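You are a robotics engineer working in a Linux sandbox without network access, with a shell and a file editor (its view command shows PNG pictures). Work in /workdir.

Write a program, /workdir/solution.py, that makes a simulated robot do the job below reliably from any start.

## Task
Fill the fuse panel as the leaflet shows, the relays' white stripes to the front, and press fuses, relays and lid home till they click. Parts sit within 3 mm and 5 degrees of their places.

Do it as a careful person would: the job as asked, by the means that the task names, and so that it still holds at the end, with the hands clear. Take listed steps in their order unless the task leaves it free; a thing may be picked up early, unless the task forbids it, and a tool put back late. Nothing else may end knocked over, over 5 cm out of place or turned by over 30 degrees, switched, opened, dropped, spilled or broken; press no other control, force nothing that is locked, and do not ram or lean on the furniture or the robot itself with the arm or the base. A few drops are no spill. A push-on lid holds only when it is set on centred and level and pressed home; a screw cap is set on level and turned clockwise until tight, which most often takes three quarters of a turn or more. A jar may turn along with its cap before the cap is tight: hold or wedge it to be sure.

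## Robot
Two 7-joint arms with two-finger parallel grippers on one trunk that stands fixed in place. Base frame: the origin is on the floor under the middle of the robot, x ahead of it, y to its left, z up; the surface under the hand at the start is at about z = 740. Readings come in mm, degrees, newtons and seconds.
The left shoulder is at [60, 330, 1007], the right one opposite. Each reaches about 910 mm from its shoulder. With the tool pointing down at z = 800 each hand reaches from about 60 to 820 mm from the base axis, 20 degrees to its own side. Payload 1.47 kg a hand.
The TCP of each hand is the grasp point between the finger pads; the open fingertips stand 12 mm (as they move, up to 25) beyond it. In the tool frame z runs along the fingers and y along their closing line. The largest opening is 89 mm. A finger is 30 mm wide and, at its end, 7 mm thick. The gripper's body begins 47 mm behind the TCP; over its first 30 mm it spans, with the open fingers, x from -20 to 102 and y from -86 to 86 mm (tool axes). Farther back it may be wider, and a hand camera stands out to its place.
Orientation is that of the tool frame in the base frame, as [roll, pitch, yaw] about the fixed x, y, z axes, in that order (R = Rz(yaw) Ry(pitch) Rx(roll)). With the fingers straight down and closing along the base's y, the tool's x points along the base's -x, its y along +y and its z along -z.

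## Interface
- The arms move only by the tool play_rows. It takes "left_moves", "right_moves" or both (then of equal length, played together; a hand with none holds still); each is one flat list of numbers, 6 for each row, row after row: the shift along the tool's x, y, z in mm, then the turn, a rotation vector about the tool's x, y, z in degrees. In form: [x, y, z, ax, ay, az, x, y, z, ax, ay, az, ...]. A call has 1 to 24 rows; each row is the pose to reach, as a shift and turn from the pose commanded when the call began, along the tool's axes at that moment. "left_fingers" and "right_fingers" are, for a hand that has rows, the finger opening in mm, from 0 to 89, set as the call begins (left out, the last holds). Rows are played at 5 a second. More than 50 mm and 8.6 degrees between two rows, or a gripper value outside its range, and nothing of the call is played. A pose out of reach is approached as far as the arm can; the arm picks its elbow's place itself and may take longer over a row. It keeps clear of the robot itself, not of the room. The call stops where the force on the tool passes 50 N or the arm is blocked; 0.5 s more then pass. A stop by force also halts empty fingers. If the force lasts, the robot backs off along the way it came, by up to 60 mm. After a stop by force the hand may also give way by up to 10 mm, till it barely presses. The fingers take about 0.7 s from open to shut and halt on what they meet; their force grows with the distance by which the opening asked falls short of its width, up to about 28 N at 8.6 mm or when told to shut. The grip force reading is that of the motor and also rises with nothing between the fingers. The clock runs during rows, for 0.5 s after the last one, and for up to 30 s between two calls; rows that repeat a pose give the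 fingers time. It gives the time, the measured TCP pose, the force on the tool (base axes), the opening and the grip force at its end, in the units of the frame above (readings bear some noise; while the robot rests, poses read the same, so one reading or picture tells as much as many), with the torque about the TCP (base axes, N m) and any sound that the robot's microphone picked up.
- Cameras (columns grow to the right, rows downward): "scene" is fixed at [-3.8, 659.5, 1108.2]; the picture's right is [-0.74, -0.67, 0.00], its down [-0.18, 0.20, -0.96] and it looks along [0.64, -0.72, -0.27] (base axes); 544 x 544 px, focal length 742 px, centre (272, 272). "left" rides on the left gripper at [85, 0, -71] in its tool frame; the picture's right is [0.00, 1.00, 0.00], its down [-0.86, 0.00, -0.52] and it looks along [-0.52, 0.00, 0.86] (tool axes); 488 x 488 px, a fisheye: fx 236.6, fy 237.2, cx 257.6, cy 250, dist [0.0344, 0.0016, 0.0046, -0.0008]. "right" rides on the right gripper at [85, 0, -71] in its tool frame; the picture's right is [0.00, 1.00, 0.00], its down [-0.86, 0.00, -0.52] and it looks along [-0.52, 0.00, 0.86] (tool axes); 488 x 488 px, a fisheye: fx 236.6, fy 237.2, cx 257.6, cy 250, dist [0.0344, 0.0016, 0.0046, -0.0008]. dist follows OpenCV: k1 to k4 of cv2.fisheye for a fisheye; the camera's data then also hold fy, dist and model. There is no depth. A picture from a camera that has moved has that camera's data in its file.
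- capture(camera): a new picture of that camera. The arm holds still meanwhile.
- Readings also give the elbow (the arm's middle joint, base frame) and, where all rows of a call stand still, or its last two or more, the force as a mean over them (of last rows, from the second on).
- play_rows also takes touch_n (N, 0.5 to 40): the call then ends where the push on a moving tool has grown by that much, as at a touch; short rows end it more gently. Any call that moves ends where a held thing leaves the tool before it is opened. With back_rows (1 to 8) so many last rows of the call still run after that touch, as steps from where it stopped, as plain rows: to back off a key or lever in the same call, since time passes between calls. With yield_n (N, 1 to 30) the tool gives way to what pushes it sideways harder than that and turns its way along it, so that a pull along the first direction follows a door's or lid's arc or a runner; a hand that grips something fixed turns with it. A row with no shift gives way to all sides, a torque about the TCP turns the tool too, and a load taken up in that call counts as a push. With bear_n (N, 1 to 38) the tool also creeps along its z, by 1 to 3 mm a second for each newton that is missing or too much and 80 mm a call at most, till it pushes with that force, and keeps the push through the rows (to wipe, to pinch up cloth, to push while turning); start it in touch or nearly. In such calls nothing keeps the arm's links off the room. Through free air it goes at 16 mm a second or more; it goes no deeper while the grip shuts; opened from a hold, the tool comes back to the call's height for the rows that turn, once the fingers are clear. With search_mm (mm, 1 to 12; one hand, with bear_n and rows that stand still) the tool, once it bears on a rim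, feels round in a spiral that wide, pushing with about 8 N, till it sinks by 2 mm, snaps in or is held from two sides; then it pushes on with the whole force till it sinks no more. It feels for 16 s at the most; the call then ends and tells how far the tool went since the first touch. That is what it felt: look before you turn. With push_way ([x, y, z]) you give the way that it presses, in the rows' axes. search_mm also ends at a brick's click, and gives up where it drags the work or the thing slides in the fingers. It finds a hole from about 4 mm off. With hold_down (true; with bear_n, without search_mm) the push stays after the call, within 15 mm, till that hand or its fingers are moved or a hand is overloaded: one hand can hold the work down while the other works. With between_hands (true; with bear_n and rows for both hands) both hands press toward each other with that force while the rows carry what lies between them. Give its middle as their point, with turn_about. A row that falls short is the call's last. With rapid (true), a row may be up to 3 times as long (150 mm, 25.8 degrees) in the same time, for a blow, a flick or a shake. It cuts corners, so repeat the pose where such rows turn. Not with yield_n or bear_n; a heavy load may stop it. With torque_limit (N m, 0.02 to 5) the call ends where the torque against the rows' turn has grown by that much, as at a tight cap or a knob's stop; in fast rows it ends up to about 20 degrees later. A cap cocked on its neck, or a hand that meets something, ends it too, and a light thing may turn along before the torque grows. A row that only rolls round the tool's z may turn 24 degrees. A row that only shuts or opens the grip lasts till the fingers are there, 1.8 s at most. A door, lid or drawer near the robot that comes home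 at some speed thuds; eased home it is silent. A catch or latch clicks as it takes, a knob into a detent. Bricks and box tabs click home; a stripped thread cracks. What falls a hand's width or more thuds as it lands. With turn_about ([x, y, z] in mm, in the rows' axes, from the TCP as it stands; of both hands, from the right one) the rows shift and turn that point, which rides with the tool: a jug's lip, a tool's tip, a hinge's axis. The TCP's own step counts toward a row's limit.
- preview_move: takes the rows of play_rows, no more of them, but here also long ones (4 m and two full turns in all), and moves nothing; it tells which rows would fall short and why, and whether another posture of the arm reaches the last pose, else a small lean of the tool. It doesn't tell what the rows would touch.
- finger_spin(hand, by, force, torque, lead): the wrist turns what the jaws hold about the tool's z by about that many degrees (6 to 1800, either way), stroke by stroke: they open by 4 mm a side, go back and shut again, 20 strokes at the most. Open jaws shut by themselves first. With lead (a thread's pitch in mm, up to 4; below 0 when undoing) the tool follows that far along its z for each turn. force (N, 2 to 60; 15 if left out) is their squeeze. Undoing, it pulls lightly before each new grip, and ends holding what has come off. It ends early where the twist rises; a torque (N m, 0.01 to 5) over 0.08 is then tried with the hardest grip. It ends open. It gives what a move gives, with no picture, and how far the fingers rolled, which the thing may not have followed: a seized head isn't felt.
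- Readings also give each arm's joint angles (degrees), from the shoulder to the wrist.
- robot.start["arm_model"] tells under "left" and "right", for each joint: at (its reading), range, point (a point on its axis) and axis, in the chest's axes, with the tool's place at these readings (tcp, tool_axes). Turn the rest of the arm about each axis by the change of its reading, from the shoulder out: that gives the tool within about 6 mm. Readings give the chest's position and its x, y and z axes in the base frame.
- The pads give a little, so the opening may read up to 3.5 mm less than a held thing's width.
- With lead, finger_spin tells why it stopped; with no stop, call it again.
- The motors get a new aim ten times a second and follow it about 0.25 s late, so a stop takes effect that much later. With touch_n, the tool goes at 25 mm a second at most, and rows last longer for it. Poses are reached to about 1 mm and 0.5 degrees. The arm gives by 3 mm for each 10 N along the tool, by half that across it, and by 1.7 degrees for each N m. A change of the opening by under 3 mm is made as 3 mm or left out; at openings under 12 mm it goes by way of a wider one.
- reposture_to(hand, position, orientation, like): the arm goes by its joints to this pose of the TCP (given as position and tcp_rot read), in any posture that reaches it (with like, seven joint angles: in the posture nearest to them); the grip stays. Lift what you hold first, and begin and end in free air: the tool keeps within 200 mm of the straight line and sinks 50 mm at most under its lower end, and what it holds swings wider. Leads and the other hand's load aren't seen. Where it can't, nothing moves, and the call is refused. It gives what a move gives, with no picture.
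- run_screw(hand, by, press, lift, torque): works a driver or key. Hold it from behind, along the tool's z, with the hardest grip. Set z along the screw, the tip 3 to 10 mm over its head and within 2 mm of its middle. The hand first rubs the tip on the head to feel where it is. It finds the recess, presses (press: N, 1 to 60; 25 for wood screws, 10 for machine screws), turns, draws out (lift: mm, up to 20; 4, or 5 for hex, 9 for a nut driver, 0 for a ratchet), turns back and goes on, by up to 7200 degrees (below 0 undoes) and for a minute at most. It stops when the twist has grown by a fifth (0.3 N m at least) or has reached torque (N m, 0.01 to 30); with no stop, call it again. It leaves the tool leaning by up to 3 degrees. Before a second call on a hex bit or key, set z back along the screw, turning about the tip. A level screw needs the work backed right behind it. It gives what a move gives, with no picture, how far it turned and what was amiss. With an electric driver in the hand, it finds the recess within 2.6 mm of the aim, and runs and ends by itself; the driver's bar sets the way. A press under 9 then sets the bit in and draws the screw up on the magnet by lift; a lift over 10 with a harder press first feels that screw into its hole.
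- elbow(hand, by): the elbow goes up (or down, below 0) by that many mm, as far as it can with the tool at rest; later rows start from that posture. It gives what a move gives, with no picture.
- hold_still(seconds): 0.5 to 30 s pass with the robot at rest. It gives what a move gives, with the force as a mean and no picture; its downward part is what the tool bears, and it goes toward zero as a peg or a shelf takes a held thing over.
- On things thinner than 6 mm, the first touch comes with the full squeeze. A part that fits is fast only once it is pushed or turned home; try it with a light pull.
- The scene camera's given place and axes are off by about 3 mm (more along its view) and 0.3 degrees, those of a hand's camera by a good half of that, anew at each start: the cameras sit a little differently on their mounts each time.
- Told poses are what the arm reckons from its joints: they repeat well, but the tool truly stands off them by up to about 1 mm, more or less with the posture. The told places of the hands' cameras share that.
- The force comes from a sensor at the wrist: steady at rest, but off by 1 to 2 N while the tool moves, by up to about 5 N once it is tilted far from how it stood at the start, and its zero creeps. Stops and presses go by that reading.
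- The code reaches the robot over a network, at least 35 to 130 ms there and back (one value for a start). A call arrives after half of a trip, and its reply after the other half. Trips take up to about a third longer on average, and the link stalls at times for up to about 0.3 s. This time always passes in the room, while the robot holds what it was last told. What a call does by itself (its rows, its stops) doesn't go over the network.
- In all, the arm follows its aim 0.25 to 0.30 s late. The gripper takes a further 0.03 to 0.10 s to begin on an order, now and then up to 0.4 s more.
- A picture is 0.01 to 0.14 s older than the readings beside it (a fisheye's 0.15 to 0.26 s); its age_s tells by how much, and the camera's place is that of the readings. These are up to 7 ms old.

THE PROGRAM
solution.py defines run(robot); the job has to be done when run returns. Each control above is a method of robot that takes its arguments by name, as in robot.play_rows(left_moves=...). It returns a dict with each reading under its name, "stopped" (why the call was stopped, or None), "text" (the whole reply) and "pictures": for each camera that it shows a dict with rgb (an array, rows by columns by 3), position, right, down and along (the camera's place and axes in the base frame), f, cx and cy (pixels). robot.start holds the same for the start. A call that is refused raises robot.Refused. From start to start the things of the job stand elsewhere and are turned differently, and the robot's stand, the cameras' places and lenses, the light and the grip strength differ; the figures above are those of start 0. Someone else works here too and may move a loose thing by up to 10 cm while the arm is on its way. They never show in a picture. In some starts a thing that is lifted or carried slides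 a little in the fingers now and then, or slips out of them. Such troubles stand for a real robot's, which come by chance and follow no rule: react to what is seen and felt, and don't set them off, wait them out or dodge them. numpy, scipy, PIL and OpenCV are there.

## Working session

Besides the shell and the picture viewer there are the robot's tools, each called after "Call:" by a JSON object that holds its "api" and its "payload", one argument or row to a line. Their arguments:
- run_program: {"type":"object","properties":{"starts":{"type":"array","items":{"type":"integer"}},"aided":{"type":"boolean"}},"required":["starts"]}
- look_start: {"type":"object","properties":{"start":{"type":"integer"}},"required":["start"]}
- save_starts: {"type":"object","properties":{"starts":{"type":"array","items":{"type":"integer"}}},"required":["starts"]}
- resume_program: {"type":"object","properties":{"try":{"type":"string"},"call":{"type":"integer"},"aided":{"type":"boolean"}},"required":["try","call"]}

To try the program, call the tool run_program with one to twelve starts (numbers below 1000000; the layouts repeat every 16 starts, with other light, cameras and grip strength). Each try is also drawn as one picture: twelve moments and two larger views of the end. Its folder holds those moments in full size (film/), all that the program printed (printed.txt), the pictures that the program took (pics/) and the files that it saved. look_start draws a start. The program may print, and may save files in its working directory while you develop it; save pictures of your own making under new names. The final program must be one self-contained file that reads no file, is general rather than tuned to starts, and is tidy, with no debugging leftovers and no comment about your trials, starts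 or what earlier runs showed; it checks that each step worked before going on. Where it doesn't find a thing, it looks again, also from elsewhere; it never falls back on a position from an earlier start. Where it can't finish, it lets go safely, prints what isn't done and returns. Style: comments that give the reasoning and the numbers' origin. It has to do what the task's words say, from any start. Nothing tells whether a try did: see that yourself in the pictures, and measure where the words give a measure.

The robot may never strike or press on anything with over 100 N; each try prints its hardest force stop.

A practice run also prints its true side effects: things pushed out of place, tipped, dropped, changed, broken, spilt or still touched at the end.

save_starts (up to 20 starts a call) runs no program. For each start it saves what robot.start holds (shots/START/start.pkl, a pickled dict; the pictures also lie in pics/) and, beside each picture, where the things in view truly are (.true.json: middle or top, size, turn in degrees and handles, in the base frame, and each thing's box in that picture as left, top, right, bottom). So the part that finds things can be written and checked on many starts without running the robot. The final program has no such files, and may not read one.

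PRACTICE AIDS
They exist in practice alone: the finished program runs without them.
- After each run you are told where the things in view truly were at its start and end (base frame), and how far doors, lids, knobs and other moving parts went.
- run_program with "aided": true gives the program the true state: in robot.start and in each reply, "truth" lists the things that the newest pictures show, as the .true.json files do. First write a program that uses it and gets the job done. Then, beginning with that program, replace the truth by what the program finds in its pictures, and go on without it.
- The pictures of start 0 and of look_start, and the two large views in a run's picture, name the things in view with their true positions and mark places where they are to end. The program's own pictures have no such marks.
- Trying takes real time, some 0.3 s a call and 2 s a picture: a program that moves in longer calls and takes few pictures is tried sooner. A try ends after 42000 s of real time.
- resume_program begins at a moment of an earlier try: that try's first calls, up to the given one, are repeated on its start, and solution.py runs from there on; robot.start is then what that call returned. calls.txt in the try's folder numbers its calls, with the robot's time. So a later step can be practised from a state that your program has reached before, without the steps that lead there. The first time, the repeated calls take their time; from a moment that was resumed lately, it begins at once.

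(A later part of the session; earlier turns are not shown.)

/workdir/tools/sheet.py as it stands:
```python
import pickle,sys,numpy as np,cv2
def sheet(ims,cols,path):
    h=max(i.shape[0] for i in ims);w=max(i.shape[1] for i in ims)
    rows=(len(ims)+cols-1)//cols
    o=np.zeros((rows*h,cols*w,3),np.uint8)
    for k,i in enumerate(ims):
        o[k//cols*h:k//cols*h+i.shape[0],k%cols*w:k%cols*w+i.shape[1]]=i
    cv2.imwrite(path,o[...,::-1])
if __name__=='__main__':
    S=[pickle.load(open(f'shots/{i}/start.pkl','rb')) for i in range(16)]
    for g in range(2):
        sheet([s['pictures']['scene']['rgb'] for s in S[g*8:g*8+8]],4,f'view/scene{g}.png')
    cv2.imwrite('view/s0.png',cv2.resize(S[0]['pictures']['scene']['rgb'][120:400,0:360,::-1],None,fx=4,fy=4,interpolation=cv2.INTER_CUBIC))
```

View /workdir/runs/002_start9/pics/000_scene.png

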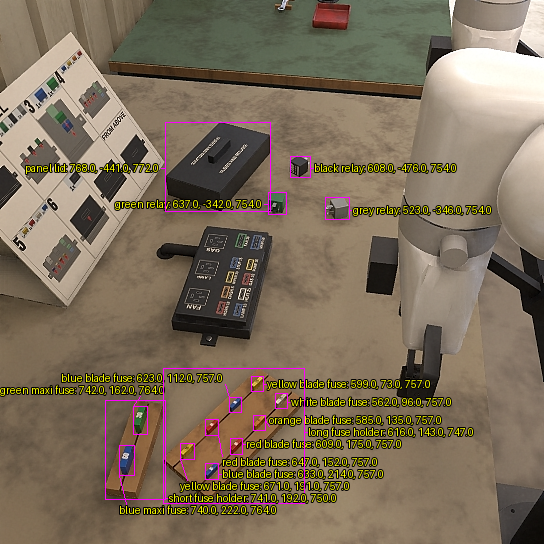

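```bash
cd /workdir; mkdir -p dev; cat > dev/base.py <<'E'
import numpy as np, cv2, pickle, time
from scipy.spatial.transform import Rotation as Rot

def down(yaw=0.0, pitch=0.0):
    """fingers down; yaw about base z; pitch>0 swings the fingers toward the camera side"""
    return (Rot.from_euler('z',yaw,degrees=True)*Rot.from_euler('y',pitch,degrees=True)).as_matrix()@np.diag([-1.,1,-1])

class Arm:
    def __init__(s,robot,name):
        s.r=robot; s.n=name; s.take(robot.start); s.cp=s.p.copy(); s.cR=s.R.copy()
    def take(s,o):
        s.o=o; s.p=np.array(o[s.n+'_position'],float); s.R=Rot.from_euler('xyz',o[s.n+'_tcp_rot'],degrees=True).as_matrix()
        s.F=np.array(o[s.n+'_wrist_force']); s.w=o[s.n+'_width']
    def rows(s,p,R,step=45.,ang=8.,n=None):
        d=s.cR.T@(np.array(p,float)-s.cp); rv=Rot.from_matrix(s.cR.T@R).as_rotvec(degrees=True)
        n=n or max(1,int(np.ceil(max(np.linalg.norm(d)/step,np.linalg.norm(rv)/ang))))
        return [np.r_[d,rv]*(i+1)/n for i in range(n)]
    def play(s,rows,fingers=None,**kw):
        a={s.n+'_moves':[float(x) for r in rows for x in r]}
        if fingers is not None: a[s.n+'_fingers']=float(fingers)
        o=s.r.play_rows(**a,**kw); s.take(o)
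        if o['stopped'] or kw:
            s.cp=s.p.copy(); s.cR=s.R.copy()
        else:
            s.cp=s.cp+s.cR@rows[-1][:3]; s.cR=s.cR@Rot.from_rotvec(rows[-1][3:],degrees=True).as_matrix()
        return o
    def go(s,p,R=None,fingers=None,step=45.,hold=1,**kw):
        R=s.cR if R is None else R
        while True:
            rows=s.rows(p,R,step)
            if len(rows)+hold<=24: return s.play(rows+[rows[-1]]*hold,fingers,**kw)
            o=s.play(rows[:min(24,len(rows)-1)],fingers,**kw)
            if o['stopped']: return o
    def grip(s,w,n=4):
        return s.play([np.zeros(6)]*n,w)
    def pic(s):
        o=s.r.capture(camera=s.n); s.take(o); return o['pictures'][s.n]
    def say(s,t=''):
        print(t,s.n,'p',s.p.round(1),'cmd',s.cp.round(1),'dR',Rot.from_matrix(s.cR.T@s.R).as_rotvec(degrees=True).round(2),'F',s.F,'w',s.w,'g',s.o[s.n+'_grasp_force'],'stop',s.o['stopped'],'t',s.o['time_s'])
E
cat dev/base.py > solution.py; cat >> solution.py <<'E'

def run(robot):
    R=Arm(robot,'right'); L=Arm(robot,'left')
    P=[]
    def shot(a,tag):
        p=a.pic(); P.append((tag,a.n,a.p.copy(),a.R.copy(),a.w,p)); a.say(tag)
    o=R.go([620,-30,900],down(0)); print(o['text']); print(o.keys(), o['pictures'].keys())
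    shot(R,'panel900')
    R.go([660,-30,840],down(0)); shot(R,'panel840')
    R.go([680,-30,810],down(0)); shot(R,'panel810')
    R.go([680,-80,810],down(0)); shot(R,'panel810r')
    R.go([680,20,810],down(0)); shot(R,'panel810l')
    R.go([640,20,810],down(0)); shot(R,'panel810lf')
    R.go([640,-80,810],down(0)); shot(R,'panel810rf')
    R.go([700,-30,900],down(0,-45)); shot(R,'leaflet')
    R.go([470,-157,850],down(0)); shot(R,'green')
    R.go([450,-157,800],down(-30)); shot(R,'green2')
    R.go([480,-312,800],down(-8)); shot(R,'grey')
    R.go([590,-398,810],down(0)); shot(R,'black')
    R.go([590,-398,810],down(26)); shot(R,'black')
    R.go([590,-398,810],down(-64)); shot(R,'black')
    R.go([700,-313,880],down(0)); shot(R,'lid')
    R.go([500,-313,950],down(0),fingers=0); shot(R,'shut')
    R.grip(28); shot(R,'w28')
    L.go([560,208,850],down(8)); shot(L,'holder')
    L.go([560,208,800],down(8)); shot(L,'holder2')
    L.go([712,194,820],down(-32)); shot(L,'maxi')
    print(robot.capture(camera='left')['text'])
    pickle.dump(P,open('P.pkl','wb'))
E
```

```text
(no output)
```

Call:
{"api": "run_program", "payload": {
  "starts": [0],
  "aided": true
}}

```text
start 0: the program crashed; ended at 2 s after 2 calls; force stops 0; side effects: none; picture: runs/003_start0/film.png
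truly, at the start (base frame, mm): grey relay middle [468.0, -312.0, 759.0], turned -98.0 degrees; black relay middle [576.0, -398.0, 754.0], turned 116.0 degrees; green relay middle [446.0, -157.0, 759.0], turned -120.0 degrees; green maxi fuse middle [696.0, 168.0, 764.0], turned -122.0 degrees; blue maxi fuse middle [728.0, 219.0, 764.0], turned -122.0 degrees; red blade fuse middle [567.0, 234.0, 757.0], turned -82.0 degrees; orange blade fuse middle [529.0, 182.0, 757.0], turned -82.0 degrees; yellow blade fuse middle [579.0, 143.0, 757.0], turned -82.0 degrees; blue blade fuse middle [517.0, 273.0, 757.0], turned -82.0 degrees; blue blade fuse middle [573.0, 188.0, 757.0], turned -82.0 degrees; white blade fuse middle [536.0, 137.0, 757.0], turned -82.0 degrees; red blade fuse middle [523.0, 228.0, 757.0], turned -82.0 degrees; yellow blade fuse middle [560.0, 279.0, 757.0], turned -82.0 degrees; panel lid middle [714.0, -313.0, 772.0], turned -92.0 degrees; long fuse holder middle [548.0, 208.0, 747.0], turned -82.0 degrees; short fuse holder middle [712.0, 194.0, 750.0], turned -122.0 degrees
truly, at the end (base frame, mm): grey relay middle [468.0, -312.0, 759.0], turned -98.0 degrees; black relay middle [576.0, -398.0, 754.0], turned 116.0 degrees; green relay middle [446.0, -157.0, 759.0], turned -120.0 degrees; green maxi fuse middle [696.0, 168.0, 764.0], turned -122.0 degrees; blue maxi fuse middle [728.0, 219.0, 764.0], turned -122.0 degrees; red blade fuse middle [567.0, 234.0, 757.0], turned -82.0 degrees; orange blade fuse middle [529.0, 182.0, 757.0], turned -82.0 degrees; yellow blade fuse middle [579.0, 143.0, 757.0], turned -82.0 degrees; blue blade fuse middle [517.0, 273.0, 757.0], turned -82.0 degrees; blue blade fuse middle [573.0, 188.0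, 757.0], turned -82.0 degrees; white blade fuse middle [536.0, 137.0, 757.0], turned -82.0 degrees; red blade fuse middle [523.0, 228.0, 757.0], turned -82.0 degrees; yellow blade fuse middle [560.0, 279.0, 757.0], turned -82.0 degrees; panel lid middle [714.0, -313.0, 772.0], turned -92.0 degrees; short fuse holder middle [712.0, 194.0, 750.0], turned -122.0 degrees; leaflet middle [908.0, -37.0, 873.0], turned -92.0 degrees
time_s: 2.1
left_position: [432.8, 247.0, 1091.3]
left_tcp_rot: [180.0, 0.0, 180.0]
left_wrist_force: [0.0, 0.0, 0.0]
left_torque: [0.0, -0.01, 0.0]
left_width: 88.7
left_grasp_force: 0.0
left_joint angles: [62.5, -25.5, -38.9, 114.8, -15.7, 85.8, -152.4]
left_elbow: [48.1, 424.1, 1288.9]
right_position: [619.7, -29.6, 899.9]
right_tcp_rot: [-179.9, 0.0, 179.8]
right_wrist_force: [0.0, 0.1, 0.1]
right_torque: [-0.02, -0.01, 0.01]
right_width: 88.7
right_grasp_force: 0.1
right_joint angles: [58.1, 44.5, -45.3, 76.3, 31.5, 72.0, -168.3]
right_elbow: [214.1, -152.8, 1190.0]
right joints allow a turn about the tool's z of: [350.0, -10.0]
chest position: [-0.1, -0.0, 1007.1]
chest axes: [[1.0, 0.0, 0.0], [0.0, 1.0, 0.0], [0.0, 0.0, 1.0]]
dict_keys(['stopped', 'text', 'time_s', 'left_position', 'left_tcp_rot', 'left_wrist_force', 'left_torque', 'left_width', 'left_grasp_force', 'left_joint angles', 'left_elbow', 'right_position', 'right_tcp_rot', 'right_wrist_force', 'right_torque', 'right_width', 'right_grasp_force', 'right_joint angles', 'right_elbow', "right joints allow a turn about the tool's z of", 'chest position', 'chest axes', 'truth', 'pictures']) dict_keys([])
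Traceback (most recent call last):
  File "solution.py", line 47, in run
    shot(R,'panel900')
    ~~~~^^^^^^^^^^^^^^
  File "solution.py", line 45, in shot
    p=a.pic(); P.append((tag,a.n,a.p.copy(),a.R.copy(),a.w,p)); a.say(tag)
  File "solution.py", line 37, in pic
    o=s.r.capture(camera=s.n); s.take(o); return o['pictures'][s.n]
                               ~~~~~~^^^
  File "solution.py", line 12, in take
    s.o=o; s.p=np.array(o[s.n+'_position'],float); s.R=Rot.from_euler('xyz',o[s.n+'_tcp_rot'],degrees=True).as_matrix()
                        ~^^^^^^^^^^^^^^^^^
KeyError: 'right_position'
```

Call:
{"api": "run_program", "payload": {
  "starts": [0],
  "aided": true
}}

```text
start 0: the program ran to its end; ended at 37 s after 41 calls; force stops 0; side effects: none; picture: runs/004_start0/film.png
truly, at the start (base frame, mm): grey relay middle [468.0, -312.0, 759.0], turned -98.0 degrees; black relay middle [576.0, -398.0, 754.0], turned 116.0 degrees; green relay middle [446.0, -157.0, 759.0], turned -120.0 degrees; green maxi fuse middle [696.0, 168.0, 764.0], turned -122.0 degrees; blue maxi fuse middle [728.0, 219.0, 764.0], turned -122.0 degrees; red blade fuse middle [567.0, 234.0, 757.0], turned -82.0 degrees; orange blade fuse middle [529.0, 182.0, 757.0], turned -82.0 degrees; yellow blade fuse middle [579.0, 143.0, 757.0], turned -82.0 degrees; blue blade fuse middle [517.0, 273.0, 757.0], turned -82.0 degrees; blue blade fuse middle [573.0, 188.0, 757.0], turned -82.0 degrees; white blade fuse middle [536.0, 137.0, 757.0], turned -82.0 degrees; red blade fuse middle [523.0, 228.0, 757.0], turned -82.0 degrees; yellow blade fuse middle [560.0, 279.0, 757.0], turned -82.0 degrees; panel lid middle [714.0, -313.0, 772.0], turned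 -92.0 degrees; long fuse holder middle [548.0, 208.0, 747.0], turned -82.0 degrees; short fuse holder middle [712.0, 194.0, 750.0], turned -122.0 degrees
truly, at the end (base frame, mm): grey relay middle [468.0, -312.0, 759.0], turned -98.0 degrees; black relay middle [576.0, -398.0, 754.0], turned 116.0 degrees; green relay middle [446.0, -157.0, 759.0], turned -120.0 degrees; green maxi fuse middle [696.0, 168.0, 764.0], turned -122.0 degrees; blue maxi fuse middle [728.0, 219.0, 764.0], turned -122.0 degrees; red blade fuse middle [567.0, 234.0, 757.0], turned -82.0 degrees; orange blade fuse middle [529.0, 182.0, 757.0], turned -82.0 degrees; yellow blade fuse middle [579.0, 143.0, 757.0], turned -82.0 degrees; blue blade fuse middle [517.0, 273.0, 757.0], turned -82.0 degrees; blue blade fuse middle [573.0, 188.0, 757.0], turned -82.0 degrees; white blade fuse middle [536.0, 137.0, 757.0], turned -82.0 degrees; red blade fuse middle [523.0, 228.0, 757.0], turned -82.0 degrees; yellow blade fuse middle [560.0, 279.0, 757.0], turned -82.0 degrees; panel lid middle [714.0, -313.0, 772.0], turned -92.0 degrees; short fuse holder middle [712.0, 194.0, 750.0], turned -122.0 degrees; long fuse holder middle [548.0, 208.0, 747.0], turned -82.0 degrees
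8.5, -164.9] stop None t 8.6
panel810rf right p [639.7 -80.  810.2] cmd [640. -80. 810.] dR [-0.1 -0.1  0.1] F [ 0.  -0.1  0.2] w 88.7 g 0.2 q [52.1, 48.9, -40.3, 83.2, 34.1, 60.4, -175.4] stop None t 10.0
leaflet right p [699.5 -29.5 899.7] cmd [700. -30. 900.] dR [ 0.06 -0.   -0.14] F [0.2 0.  0.7] w 88.7 g 0.1 q [68.4, 42.8, -46.0, 103.8, 13.5, 6.4, -151.8] stop None t 12.0
green right p [ 469.4 -157.   850.2] cmd [ 470. -157.  850.] dR [0. 0. 0.] F [ 0.  -0.1  0. ] w 88.7 g 0.0 q [70.7, 7.6, -48.1, 131.8, 8.1, 43.4, -163.1] stop None t 14.1
green2 right p [ 449.7 -157.3  800.1] cmd [ 450. -157.  800.] dR [ 0.1  0.1 -0. ] F [ 0.1 -0.1  0.2] w 88.7 g 0.2 q [74.2, 13.6, -49.5, 137.0, 17.9, 35.6, -139.3] stop None t 15.7
grey right p [ 479.7 -311.5  799.7] cmd [ 480. -312.  800.] dR [ 0.1 -0.1  0.2] F [-0.2  0.1  0. ] w 88.7 g 0.0 q [32.8, 8.9, -29.7, 139.0, 7.7, 33.5, -174.9] stop None t 17.5
black right p [ 589.6 -398.4  809.6] cmd [ 590. -398.  810.] dR [-0.2 -0.1 -0.1] F [-0.3 -0.1  0.1] w 88.7 g 0.2 q [-33.3, 26.9, 27.9, 112.4, -17.3, 44.7, -175.7] stop None t 19.2
black right p [ 589.5 -398.   809.6] cmd [ 590. -398.  810.] dR [-0.1  0.  -0.1] F [-0.1 -0.3 -0.3] w 88.7 g 0.1 q [-67.6, 58.2, 75.2, 108.1, -62.1, 68.3, -175.4] stop None t 20.8
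black right p [ 589.9 -397.2  810. ] cmd [ 590. -398.  810.] dR [ 0.3  0.1 -0.2] F [0.  0.1 0.2] w 88.7 g 0.1 q [-62.3, 46.8, 64.8, 109.0, -50.2, 59.2, -91.1] stop None t 24.1
lid right p [ 699.7 -313.1  879.2] cmd [ 700. -313.  880.] dR [-0.3  0.2 -0.1] F [-0.2  0.   0. ] w 88.7 g 0.1 q [-37.6, 59.6, 68.4, 74.0, -54.0, 80.5, -152.8] stop None t 26.5
shut right p [ 499.4 -313.1  950.1] cmd [ 500. -313.  950.] dR [-0.1 -0.1 -0. ] F [-0.2 -0.2  0.1] w 0.0 g 23.0 q [-84.8, 44.8, 103.4, 121.7, -44.8, 76.3, -143.2] stop None t 28.5
w28 right p [ 499.4 -313.   950.1] cmd [ 500. -313.  950.] dR [-0.1  0.  -0. ] F [ 0.1 -0.3  0. ] w 28.1 g 0.0 q [-84.8, 44.8, 103.3, 121.7, -44.8, 76.4, -143.3] stop None t 30.3
holder left p [560.1 208.1 850.4] cmd [560. 208. 850.] dR [ 0.   0.1 -0.1] F [-0.1  0.2  0. ] w 88.7 g 0.0 q [56.6, 23.6, -46.3, 115.1, 22.2, 50.4, -173.7] stop None t 32.6
holder2 left p [559.9 207.8 799.9] cmd [560. 208. 800.] dR [ 0.   0.1 -0.1] F [ 0.1 -0.1  0.2] w 88.7 g 0.0 q [44.4, 25.9, -32.2, 117.1, 20.3, 42.5, -172.3] stop None t 33.8
maxi left p [711.  193.  819.7] cmd [712. 194. 820.] dR [ 0.2 -0.  -0.3] F [0.2 0.1 0. ] w 88.7 g 0.0 q [-22.2, 67.0, 64.7, 67.7, -58.3, 77.5, -175.0] stop None t 36.5
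taken
```

```bash
cd /workdir; cat > dev/cam.py <<'E'

def project(pic,X):
    X=np.asarray(X,float); d=X-pic['position']
    x,y,z=d@pic['right'],d@pic['down'],d@pic['along']
    if 'dist' not in pic: return np.stack([pic['cx']+pic['f']*x/z,pic['cy']+pic['f']*y/z],-1)
    r=np.hypot(x,y); t=np.arctan2(r,z); k=pic['dist']; t2=t*t
    s=t*(1+t2*(k[0]+t2*(k[1]+t2*(k[2]+t2*k[3]))))/np.maximum(r,1e-9)
    return np.stack([pic['cx']+pic['f']*x*s,pic['cy']+pic['fy']*y*s],-1)
def ray(pic,uv):
    uv=np.asarray(uv,float); a=(uv[...,0]-pic['cx'])/pic['f']; b=(uv[...,1]-pic['cy'])/pic['fy']
    td=np.hypot(a,b); t=td.copy(); k=pic['dist']
    for _ in range(8):
        t2=t*t; t=td/(1+t2*(k[0]+t2*(k[1]+t2*(k[2]+t2*k[3]))))
    s=np.sin(t)/np.maximum(td,1e-9)
    return (a*s)[...,None]*pic['right']+(b*s)[...,None]*pic['down']+np.cos(t)[...,None]*pic['along']
def onplane(pic,uv,z):
    r=ray(pic,uv); return pic['position']+r*((z-pic['position'][2])/r[...,2])[...,None]
def plane(pic,o,eu,ev,nu,nv,res):
    """picture of the plane o+u*eu+v*ev, centred"""
    u=(np.arange(nu)-(nu-1)/2)*res; v=(np.arange(nv)-(nv-1)/2)*res
    X=np.asarray(o,float)+u[None,:,None]*np.asarray(eu,float)+v[:,None,None]*np.asarray(ev,float)
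    uv=project(pic,X).astype(np.float32)
    return cv2.remap(pic['rgb'],uv[...,0],uv[...,1],cv2.INTER_CUBIC)
def top(pic,x,y,z,w,h,res,yaw=0):
    c,s=np.cos(np.radians(yaw)),np.sin(np.radians(yaw))
    return plane(pic,[x,y,z],[s,-c,0],[-c,-s,0],int(w/res),int(h/res),res)
E
cat > tools/t.py <<'E'
import sys; sys.path.insert(0,'/workdir/tools')
from sheet import sheet
exec(open('/workdir/dev/base.py').read()); exec(open('/workdir/dev/cam.py').read())
def up(i,k): return cv2.resize(i,None,fx=k,fy=k,interpolation=cv2.INTER_CUBIC)
def gam(i,g=0.6): return (255*(i/255.)**g).astype(np.uint8)
E
ls runs/004_start0; python3 - <<'E'
exec(open('/workdir/tools/t.py').read())
P=pickle.load(open('runs/004_start0/P.pkl','rb'))
sheet([up(P[i][5]['rgb'],1.5) for i in (1,2,7,9)],2,'view/a.png')
E
```

```text
P.pkl
calls.txt
film
film.png
pics
printed.txt
solution.py
```

View /workdir/view/a.png

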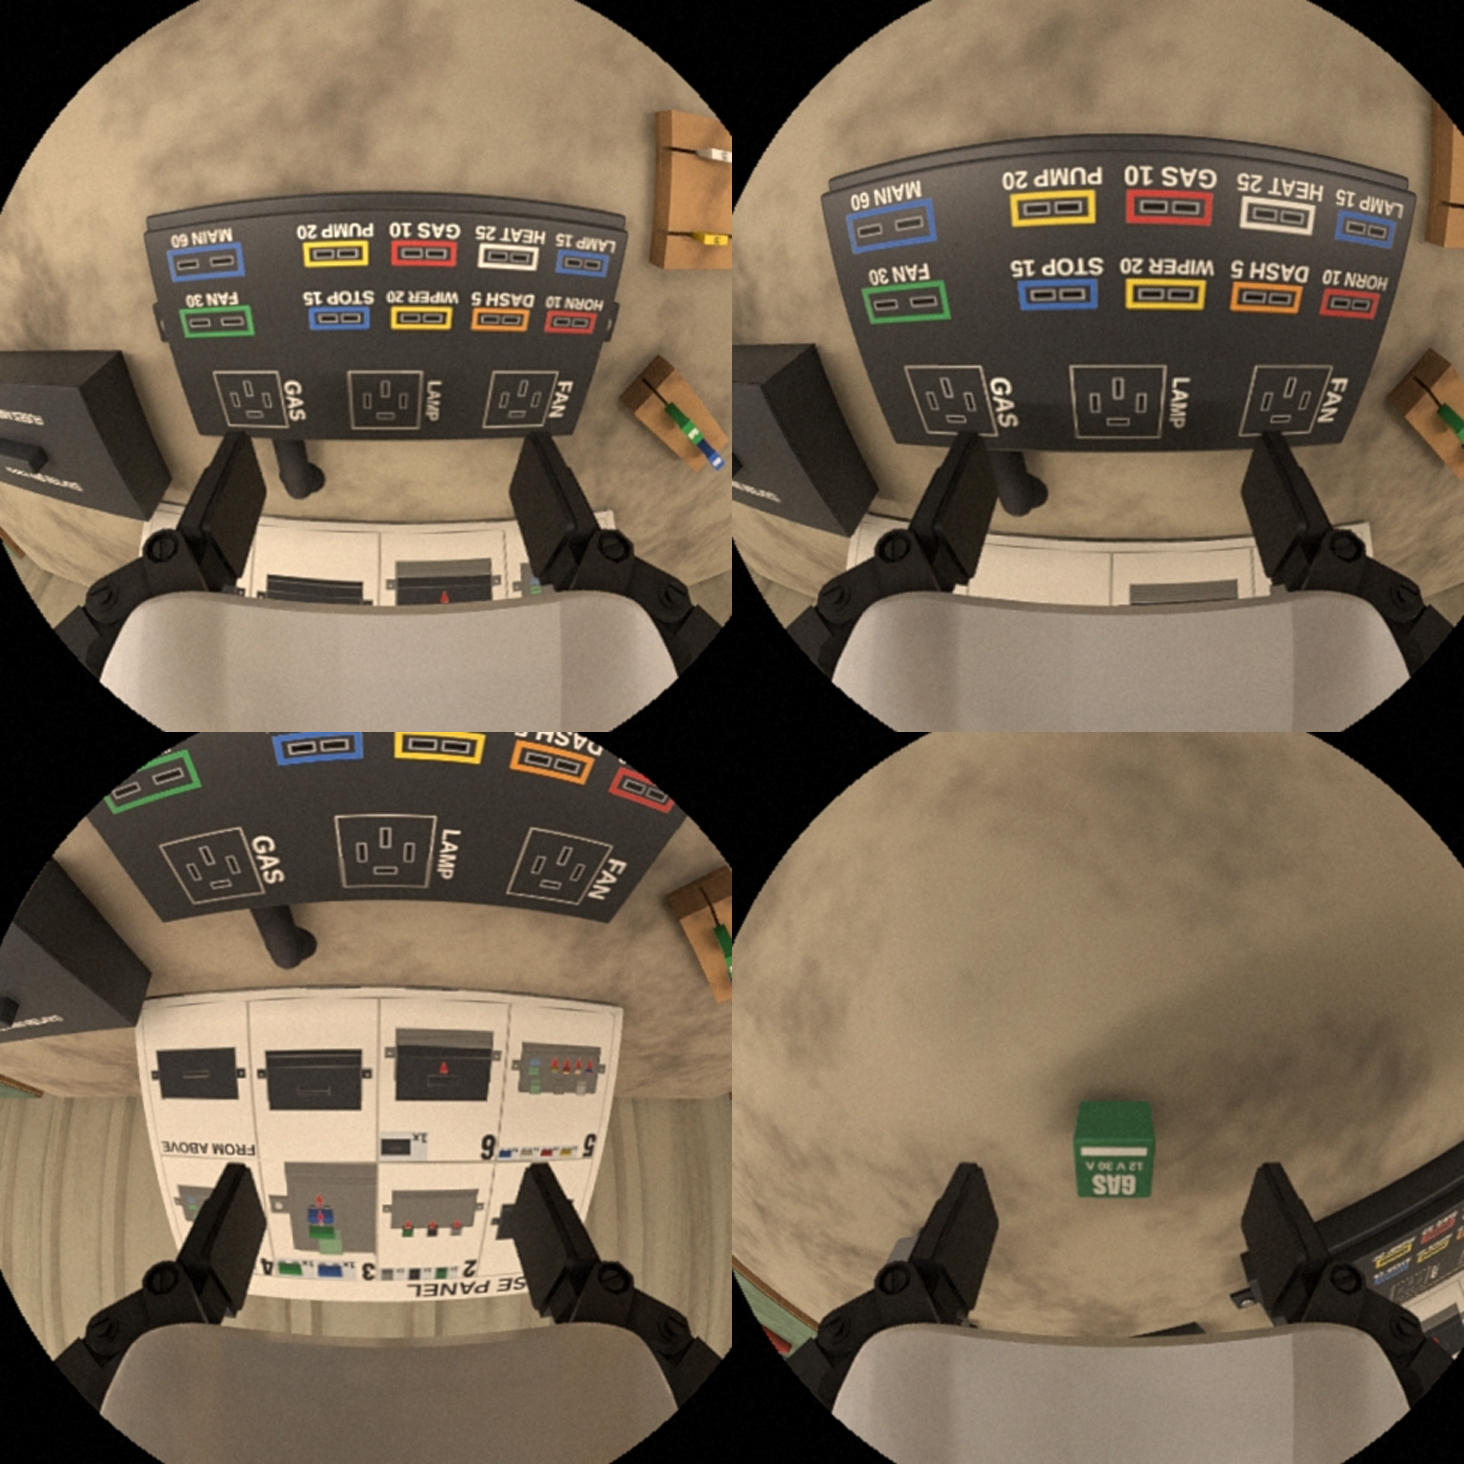

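```bash
cd /workdir; python3 - <<'E'
exec(open('/workdir/tools/t.py').read())
P=pickle.load(open('runs/004_start0/P.pkl','rb'))
for z in np.arange(764,780,1.):
    A=[cv2.GaussianBlur(top(P[i][5],635,-25,z,190,50,.4,-2).astype(np.float32).mean(2),(0,0),1.5) for i in (0,1,2,3,4,5,6)]
    A=[(a-a.mean())/a.std() for a in A]
    print(z,np.round(np.mean([(A[i]*A[j]).mean() for i in range(7) for j in range(i)]),3),end='; ')
sheet([gam(up(P[i][5]['rgb'][150:400,130:380],2.4)) for i in (10,11,12,13,15,16)]+[gam(up(P[i][5]['rgb'][50:450,50:450],1.5)) for i in (14,18,19)],3,'view/a.png')
E
```

```text
764.0 0.481; 765.0 0.507; 766.0 0.534; 767.0 0.561; 768.0 0.588; 769.0 0.618; 770.0 0.654; 771.0 0.695; 772.0 0.742; 773.0 0.796; 774.0 0.842; 775.0 0.86; 776.0 0.845; 777.0 0.807; 778.0 0.762; 779.0 0.713; 
```

View /workdir/view/a.png

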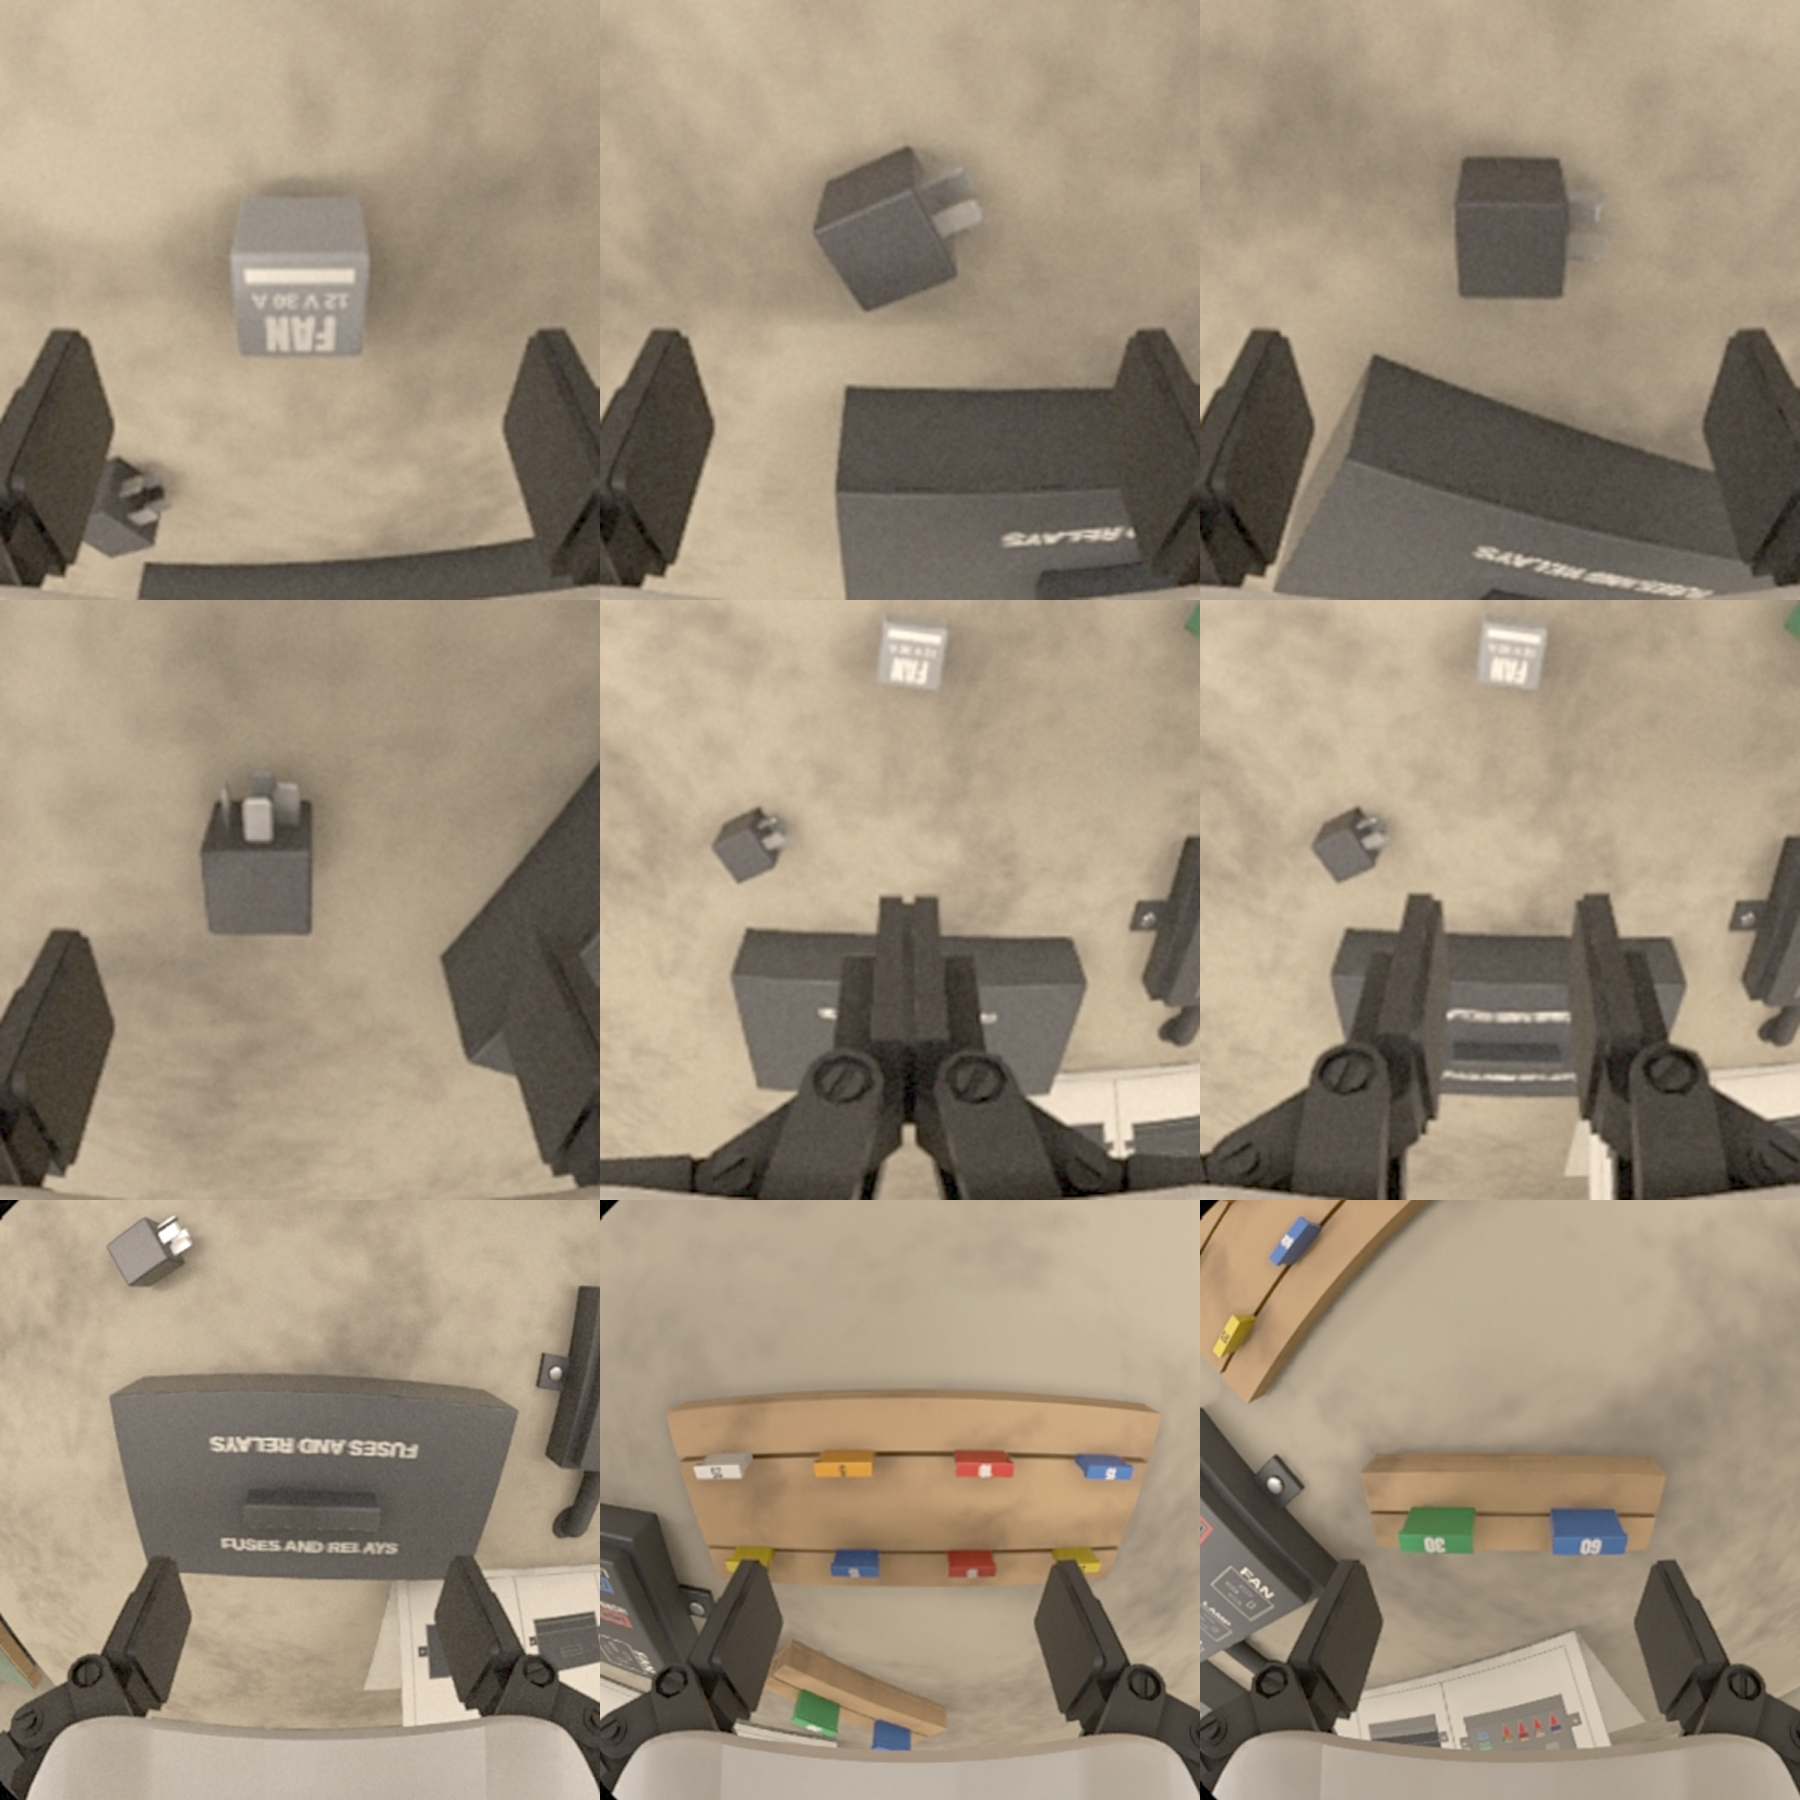

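```bash
cd /workdir; python3 - <<'E'
exec(open('/workdir/tools/t.py').read())
P=pickle.load(open('runs/004_start0/P.pkl','rb'))
res=.15
a=top(P[2][5],655,-25,775,240,140,res,-2)
a=gam(a).copy()
H,W=a.shape[:2]
for u in range(-120,121,10):
    x=int(round((W-1)/2+u/res)); cv2.line(a,(x,0),(x,12),(0,255,255),1); cv2.putText(a,str(u),(x-10,25),0,.4,(0,255,255))
for v in range(-70,71,10):
    y=int(round((H-1)/2-v/res)); cv2.line(a,(0,y),(12,y),(0,255,255),1); cv2.putText(a,str(v),(14,y+4),0,.4,(0,255,255))
sheet([a],1,'view/a.png')
E
```

```text
(no output)
```

View /workdir/view/a.png

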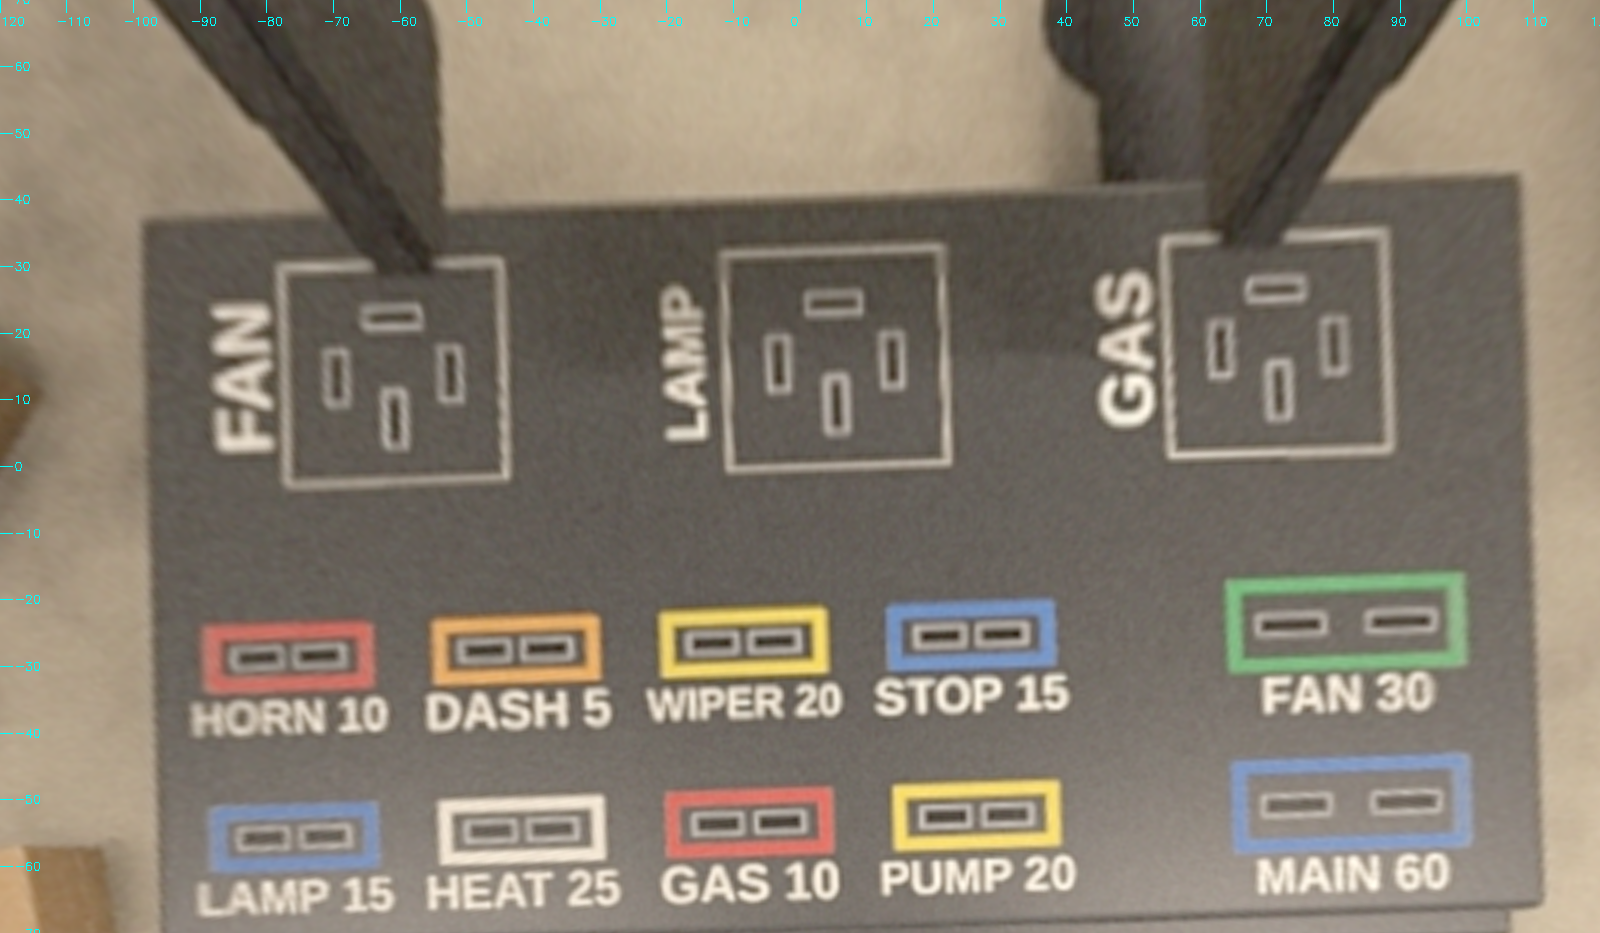

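```bash
cd /workdir; cat > tools/meas_panel.py <<'E'
exec(open('/workdir/tools/t.py').read())
from scipy.optimize import least_squares
from scipy.ndimage import map_coordinates
P=pickle.load(open('runs/004_start0/P.pkl','rb'))
fr=[(u,-12,11.7,4.2) for u in(-83,-49,-15,19)]+[(u,-39,11.7,4.2) for u in(-83,-49,-15,19)]+[(75,-11,16.9,6),(75,-38,16.9,6)]+[(u,31,16.5,16.5) for u in(-66,0,66)]
yaw=0.0
def W(u,v,c=(640.3,-31,775),yaw=-0.1):
    a=np.radians(yaw); eu=np.array([np.sin(a),-np.cos(a),0]); ev=np.array([np.cos(a),np.sin(a),0])
    return np.array(c)+np.asarray(u)[...,None]*eu+np.asarray(v)[...,None]*ev
res=[]
for i in (1,2,3,4):
    pic=P[i][5]; g=(pic['rgb'].astype(float)).max(2)
    out=[]
    for (u,v,a,b) in fr:
        o=[]
        t=np.arange(-2.2,2.21,.1)
        for ax,sg in ((0,-1),(0,1),(1,-1),(1,1)):
            s=np.linspace(-.6,.6,15)
            if ax==0: U,V=np.meshgrid(u+sg*a+t,v+s*b)
            else: V,U=np.meshgrid(v+sg*b+t,u+s*a)
            uv=project(pic,W(U,V)); pr=np.median(map_coordinates(g,[uv[...,1],uv[...,0]],order=3),0)
            k=pr.argmax(); h=(pr.max()+pr.min())/2
            lo=k; hi=k
            while lo>0 and pr[lo]>h: lo-=1
            while hi<len(t)-1 and pr[hi]>h: hi+=1
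            w=np.maximum(pr[lo:hi+1]-h,0); o.append(((u if ax==0 else v)+sg*(a if ax==0 else b)+(w*t[lo:hi+1]).sum()/w.sum(),t[hi]-t[lo]))
        o=np.array(o); out.append([(o[0,0]+o[1,0])/2,(o[2,0]+o[3,0])/2,(o[1,0]-o[0,0])/2,(o[3,0]-o[2,0])/2,o[:,1].mean()])
    res.append(out)
np.set_printoptions(precision=2,suppress=True,linewidth=200)
res=np.array(res)
print(np.c_[np.median(res,0),res[:,:,0].T,res[:,:,1].T])
E
python3 tools/meas_panel.py
```

```text
[[-83.45 -11.45  11.48   3.91   2.41 -83.37 -83.52 -82.27 -83.57 -11.34 -11.4  -11.51 -11.56]
 [-49.33 -11.48  11.47   3.88   2.24 -49.24 -49.42 -48.43 -49.51 -11.35 -11.43 -11.52 -11.54]
 [-15.22 -11.5   11.46   3.89   2.18 -15.11 -15.33 -14.6  -15.41 -11.4  -11.47 -11.53 -11.56]
 [ 18.92 -12.94  11.49   5.3    1.84  19.06  18.79  19.28  18.68 -12.79 -12.93 -12.97 -12.96]
 [   nan -39.25    nan   4.63   1.91 -83.43 -83.56    nan -83.61 -39.88 -39.91 -38.37 -38.62]
 [-49.4  -38.45  11.47   3.9    2.09 -49.32 -49.48 -48.55 -49.53 -38.43 -38.48 -38.39 -38.61]
 [-15.29 -38.49  11.47   3.89   2.28 -15.19 -15.39 -14.7  -15.42 -38.48 -38.51 -38.45 -38.63]
 [ 18.83 -38.52  11.49   3.88   2.11  18.94  18.72  19.2   18.63 -38.49 -38.55 -38.49 -38.62]
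 [ 75.12 -11.55  16.69   5.9    2.39  75.35  75.01  75.22  74.81 -11.4  -11.48 -11.62 -11.63]
 [ 75.05 -38.59  16.69   5.88   2.31  75.27  74.95  75.16  74.75 -38.56 -38.6  -38.57 -38.67]
 [-66.43  30.65  16.43  16.21   1.59 -66.25 -66.37 -66.6  -66.48  30.81  30.72  30.35  30.59]
 [ -0.07  30.62  16.28  16.17   1.6    0.05  -0.18   0.52  -0.32  30.69  30.72  30.3   30.54]
 [ 65.98  30.55  16.49  16.2    1.65  66.42  66.12  65.02  65.85  30.66  30.59  30.23  30.51]]/workdir/tools/meas_panel.py:26: RuntimeWarning: invalid value encountered in scalar divide
  w=np.maximum(pr[lo:hi+1]-h,0); o.append(((u if ax==0 else v)+sg*(a if ax==0 else b)+(w*t[lo:hi+1]).sum()/w.sum(),t[hi]-t[lo]))
```

```bash
cd /workdir; cat > dev/base.py <<'E'
import numpy as np, cv2, pickle, time
from scipy.spatial.transform import Rotation as Rot
np.set_printoptions(precision=2,suppress=True,linewidth=200)
def Rz(a): return Rot.from_euler('z',a,degrees=True).as_matrix()
def Rx(a): return Rot.from_euler('x',a,degrees=True).as_matrix()
def Ry(a): return Rot.from_euler('y',a,degrees=True).as_matrix()
def down(yaw=0.0, lean=0.0, far=False):
    """fingers down, leaning so that they point toward heading yaw"""
    return Rz(yaw)@Ry(-lean)@np.diag([1.,-1,-1] if far else [-1.,1,-1])

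class Arm:
    def __init__(s,robot,name):
        s.r=robot; s.n=name; s.take(robot.start)
    def take(s,o):
        s.o=o; s.p=np.array(o[s.n+'_position'],float); s.R=Rot.from_euler('xyz',o[s.n+'_tcp_rot'],degrees=True).as_matrix()
        s.F=np.array(o[s.n+'_wrist_force']); s.w=o[s.n+'_width']; s.q=np.array(o[s.n+'_joint angles'])
    def rows(s,p,R,step=45.,ang=8.,n=None):
        d=s.R.T@(np.array(p,float)-s.p); rv=Rot.from_matrix(s.R.T@R).as_rotvec(degrees=True)
        n=n or max(1,int(np.ceil(max(np.linalg.norm(d)/step,np.linalg.norm(rv)/ang))))
        return [np.r_[d,rv]*(i+1)/n for i in range(n)]
    def play(s,rows,fingers=None,**kw):
        a={s.n+'_moves':[float(x) for r in rows for x in r]}
        if fingers is not None: a[s.n+'_fingers']=float(fingers)
        o=s.r.play_rows(**a,**kw); s.take(o)
        return o
    def go(s,p,R=None,fingers=None,step=45.,hold=1,**kw):
        R=s.R if R is None else R
        while True:
            rows=s.rows(p,R,step)
            if len(rows)+hold<=24: return s.play(rows+[rows[-1]]*hold,fingers,**kw)
            o=s.play(rows[:min(24,len(rows)-1)],fingers,**kw)
            if o['stopped']: return o
    def by(s,d,step=45.,hold=1,**kw):
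        return s.go(s.p+np.array(d,float),None,step=step,hold=hold,**kw)
    def grip(s,w,n=4):
        return s.play([np.zeros(6)]*n,w)
    def pic(s):
        o=s.r.capture(camera=s.n); return o['pictures'][s.n]
    def extra(s):
        return [l for l in s.o['text'].split('\n') if not l.startswith(('left_','right_','chest','time_s','left joints','right joints'))]
    def say(s,t=''):
        print(t,s.n[0],'p',s.p.round(1),'F',s.F,'w',s.w,'g',s.o[s.n+'_grasp_force'],s.extra())
E
cat dev/base.py dev/cam.py > solution.py; cat >> solution.py <<'E'

def run(robot):
    R=Arm(robot,'right'); L=Arm(robot,'left')
    P=[]
    def shot(a,tag):
        p=a.pic(); P.append((tag,a.n,a.p.copy(),a.R.copy(),a.w,p))
    R.go([400,-400,1000])
    L.go([480,100,950],down(-90)); L.go([480,0,850],down(0,0,True),fingers=0)
    for lean in (0,10,20,40):
        L.go([480,0,775],down(0,lean,True)); L.go([480,0,775],down(0,lean,True))
        L.by([0,0,-20],step=1,hold=0,touch_n=3); L.say('touch%d'%lean); L.by([0,0,20])
    for yaw,lean,far in((0,0,True),(0,20,True),(-90,0,False)):
        L.go([640,-31,870],down(yaw,lean,far),fingers=89); shot(L,'panel')
    L.go([640,-31,870],down(0,20,True),fingers=26)
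    Rt=down(8,20,True)
    f=np.array([523,228,757.5])   # lowest finger corner 3.5 above the wood
    corner=np.array([-15,0,25.])
    tcp=f-Rt@corner+Rz(8)@[-5,0,0]
    L.go(tcp+[0,0,50],Rt); shot(L,'above')
    L.go(tcp+[0,0,15],Rt); shot(L,'above2')
    L.go(tcp,Rt,step=4); shot(L,'at'); L.say('at')
    L.grip(0); L.say('grip'); shot(L,'gripped')
    L.by([0,0,12],step=2); L.say('lift')
    L.by([0,0,60]); L.say('lift'); shot(L,'lifted')
    Rt=down(0,20,True)
    s=np.array([640.3-11.5,-31+83.3,775+3.5])
    tcp=s-Rt@corner+[-5,0,0]
    L.go(tcp+[0,0,40],Rt);shot(L,'over')
    L.go(tcp+[0,0,10],Rt);L.go(tcp+[0,0,10],Rt); shot(L,'over2'); L.say('over')
    pickle.dump(P,open('P.pkl','wb'))
    for i in range(16):
        L.by([0,0,-1]); L.say('down')
        if i in (3,6): shot(L,'in')
        if abs(L.F[2])>25: break
    shot(L,'in')
    pickle.dump(P,open('P.pkl','wb'))
E
```

```text
(no output)
```

Call:
{"api": "run_program", "payload": {
  "starts": [0]
}}

```text
Error executing tool 'run_program': timeout
```

```bash
cd /workdir; ls runs; ls runs/005* 2>/dev/null; cat runs/005*/printed.txt 2>/dev/null | head -50
```

```text
002_start9
003_start0
004_start0
005_start0
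pics
printed.txt
solution.py
touch0 l p [470.5 123.8 950.7] F [ 0.  -0.1  0. ] w 0.0 g 22.9 []
touch10 l p [470.6 124.4 949.1] F [ 0.  -0.1  0.1] w 0.0 g 22.6 []
touch20 l p [469.  125.2 947.3] F [0.2 0.  0. ] w 0.0 g 22.5 []
touch40 l p [469.1 125.4 945.1] F [ 0.2 -0.1  0. ] w 0.0 g 22.4 []
```

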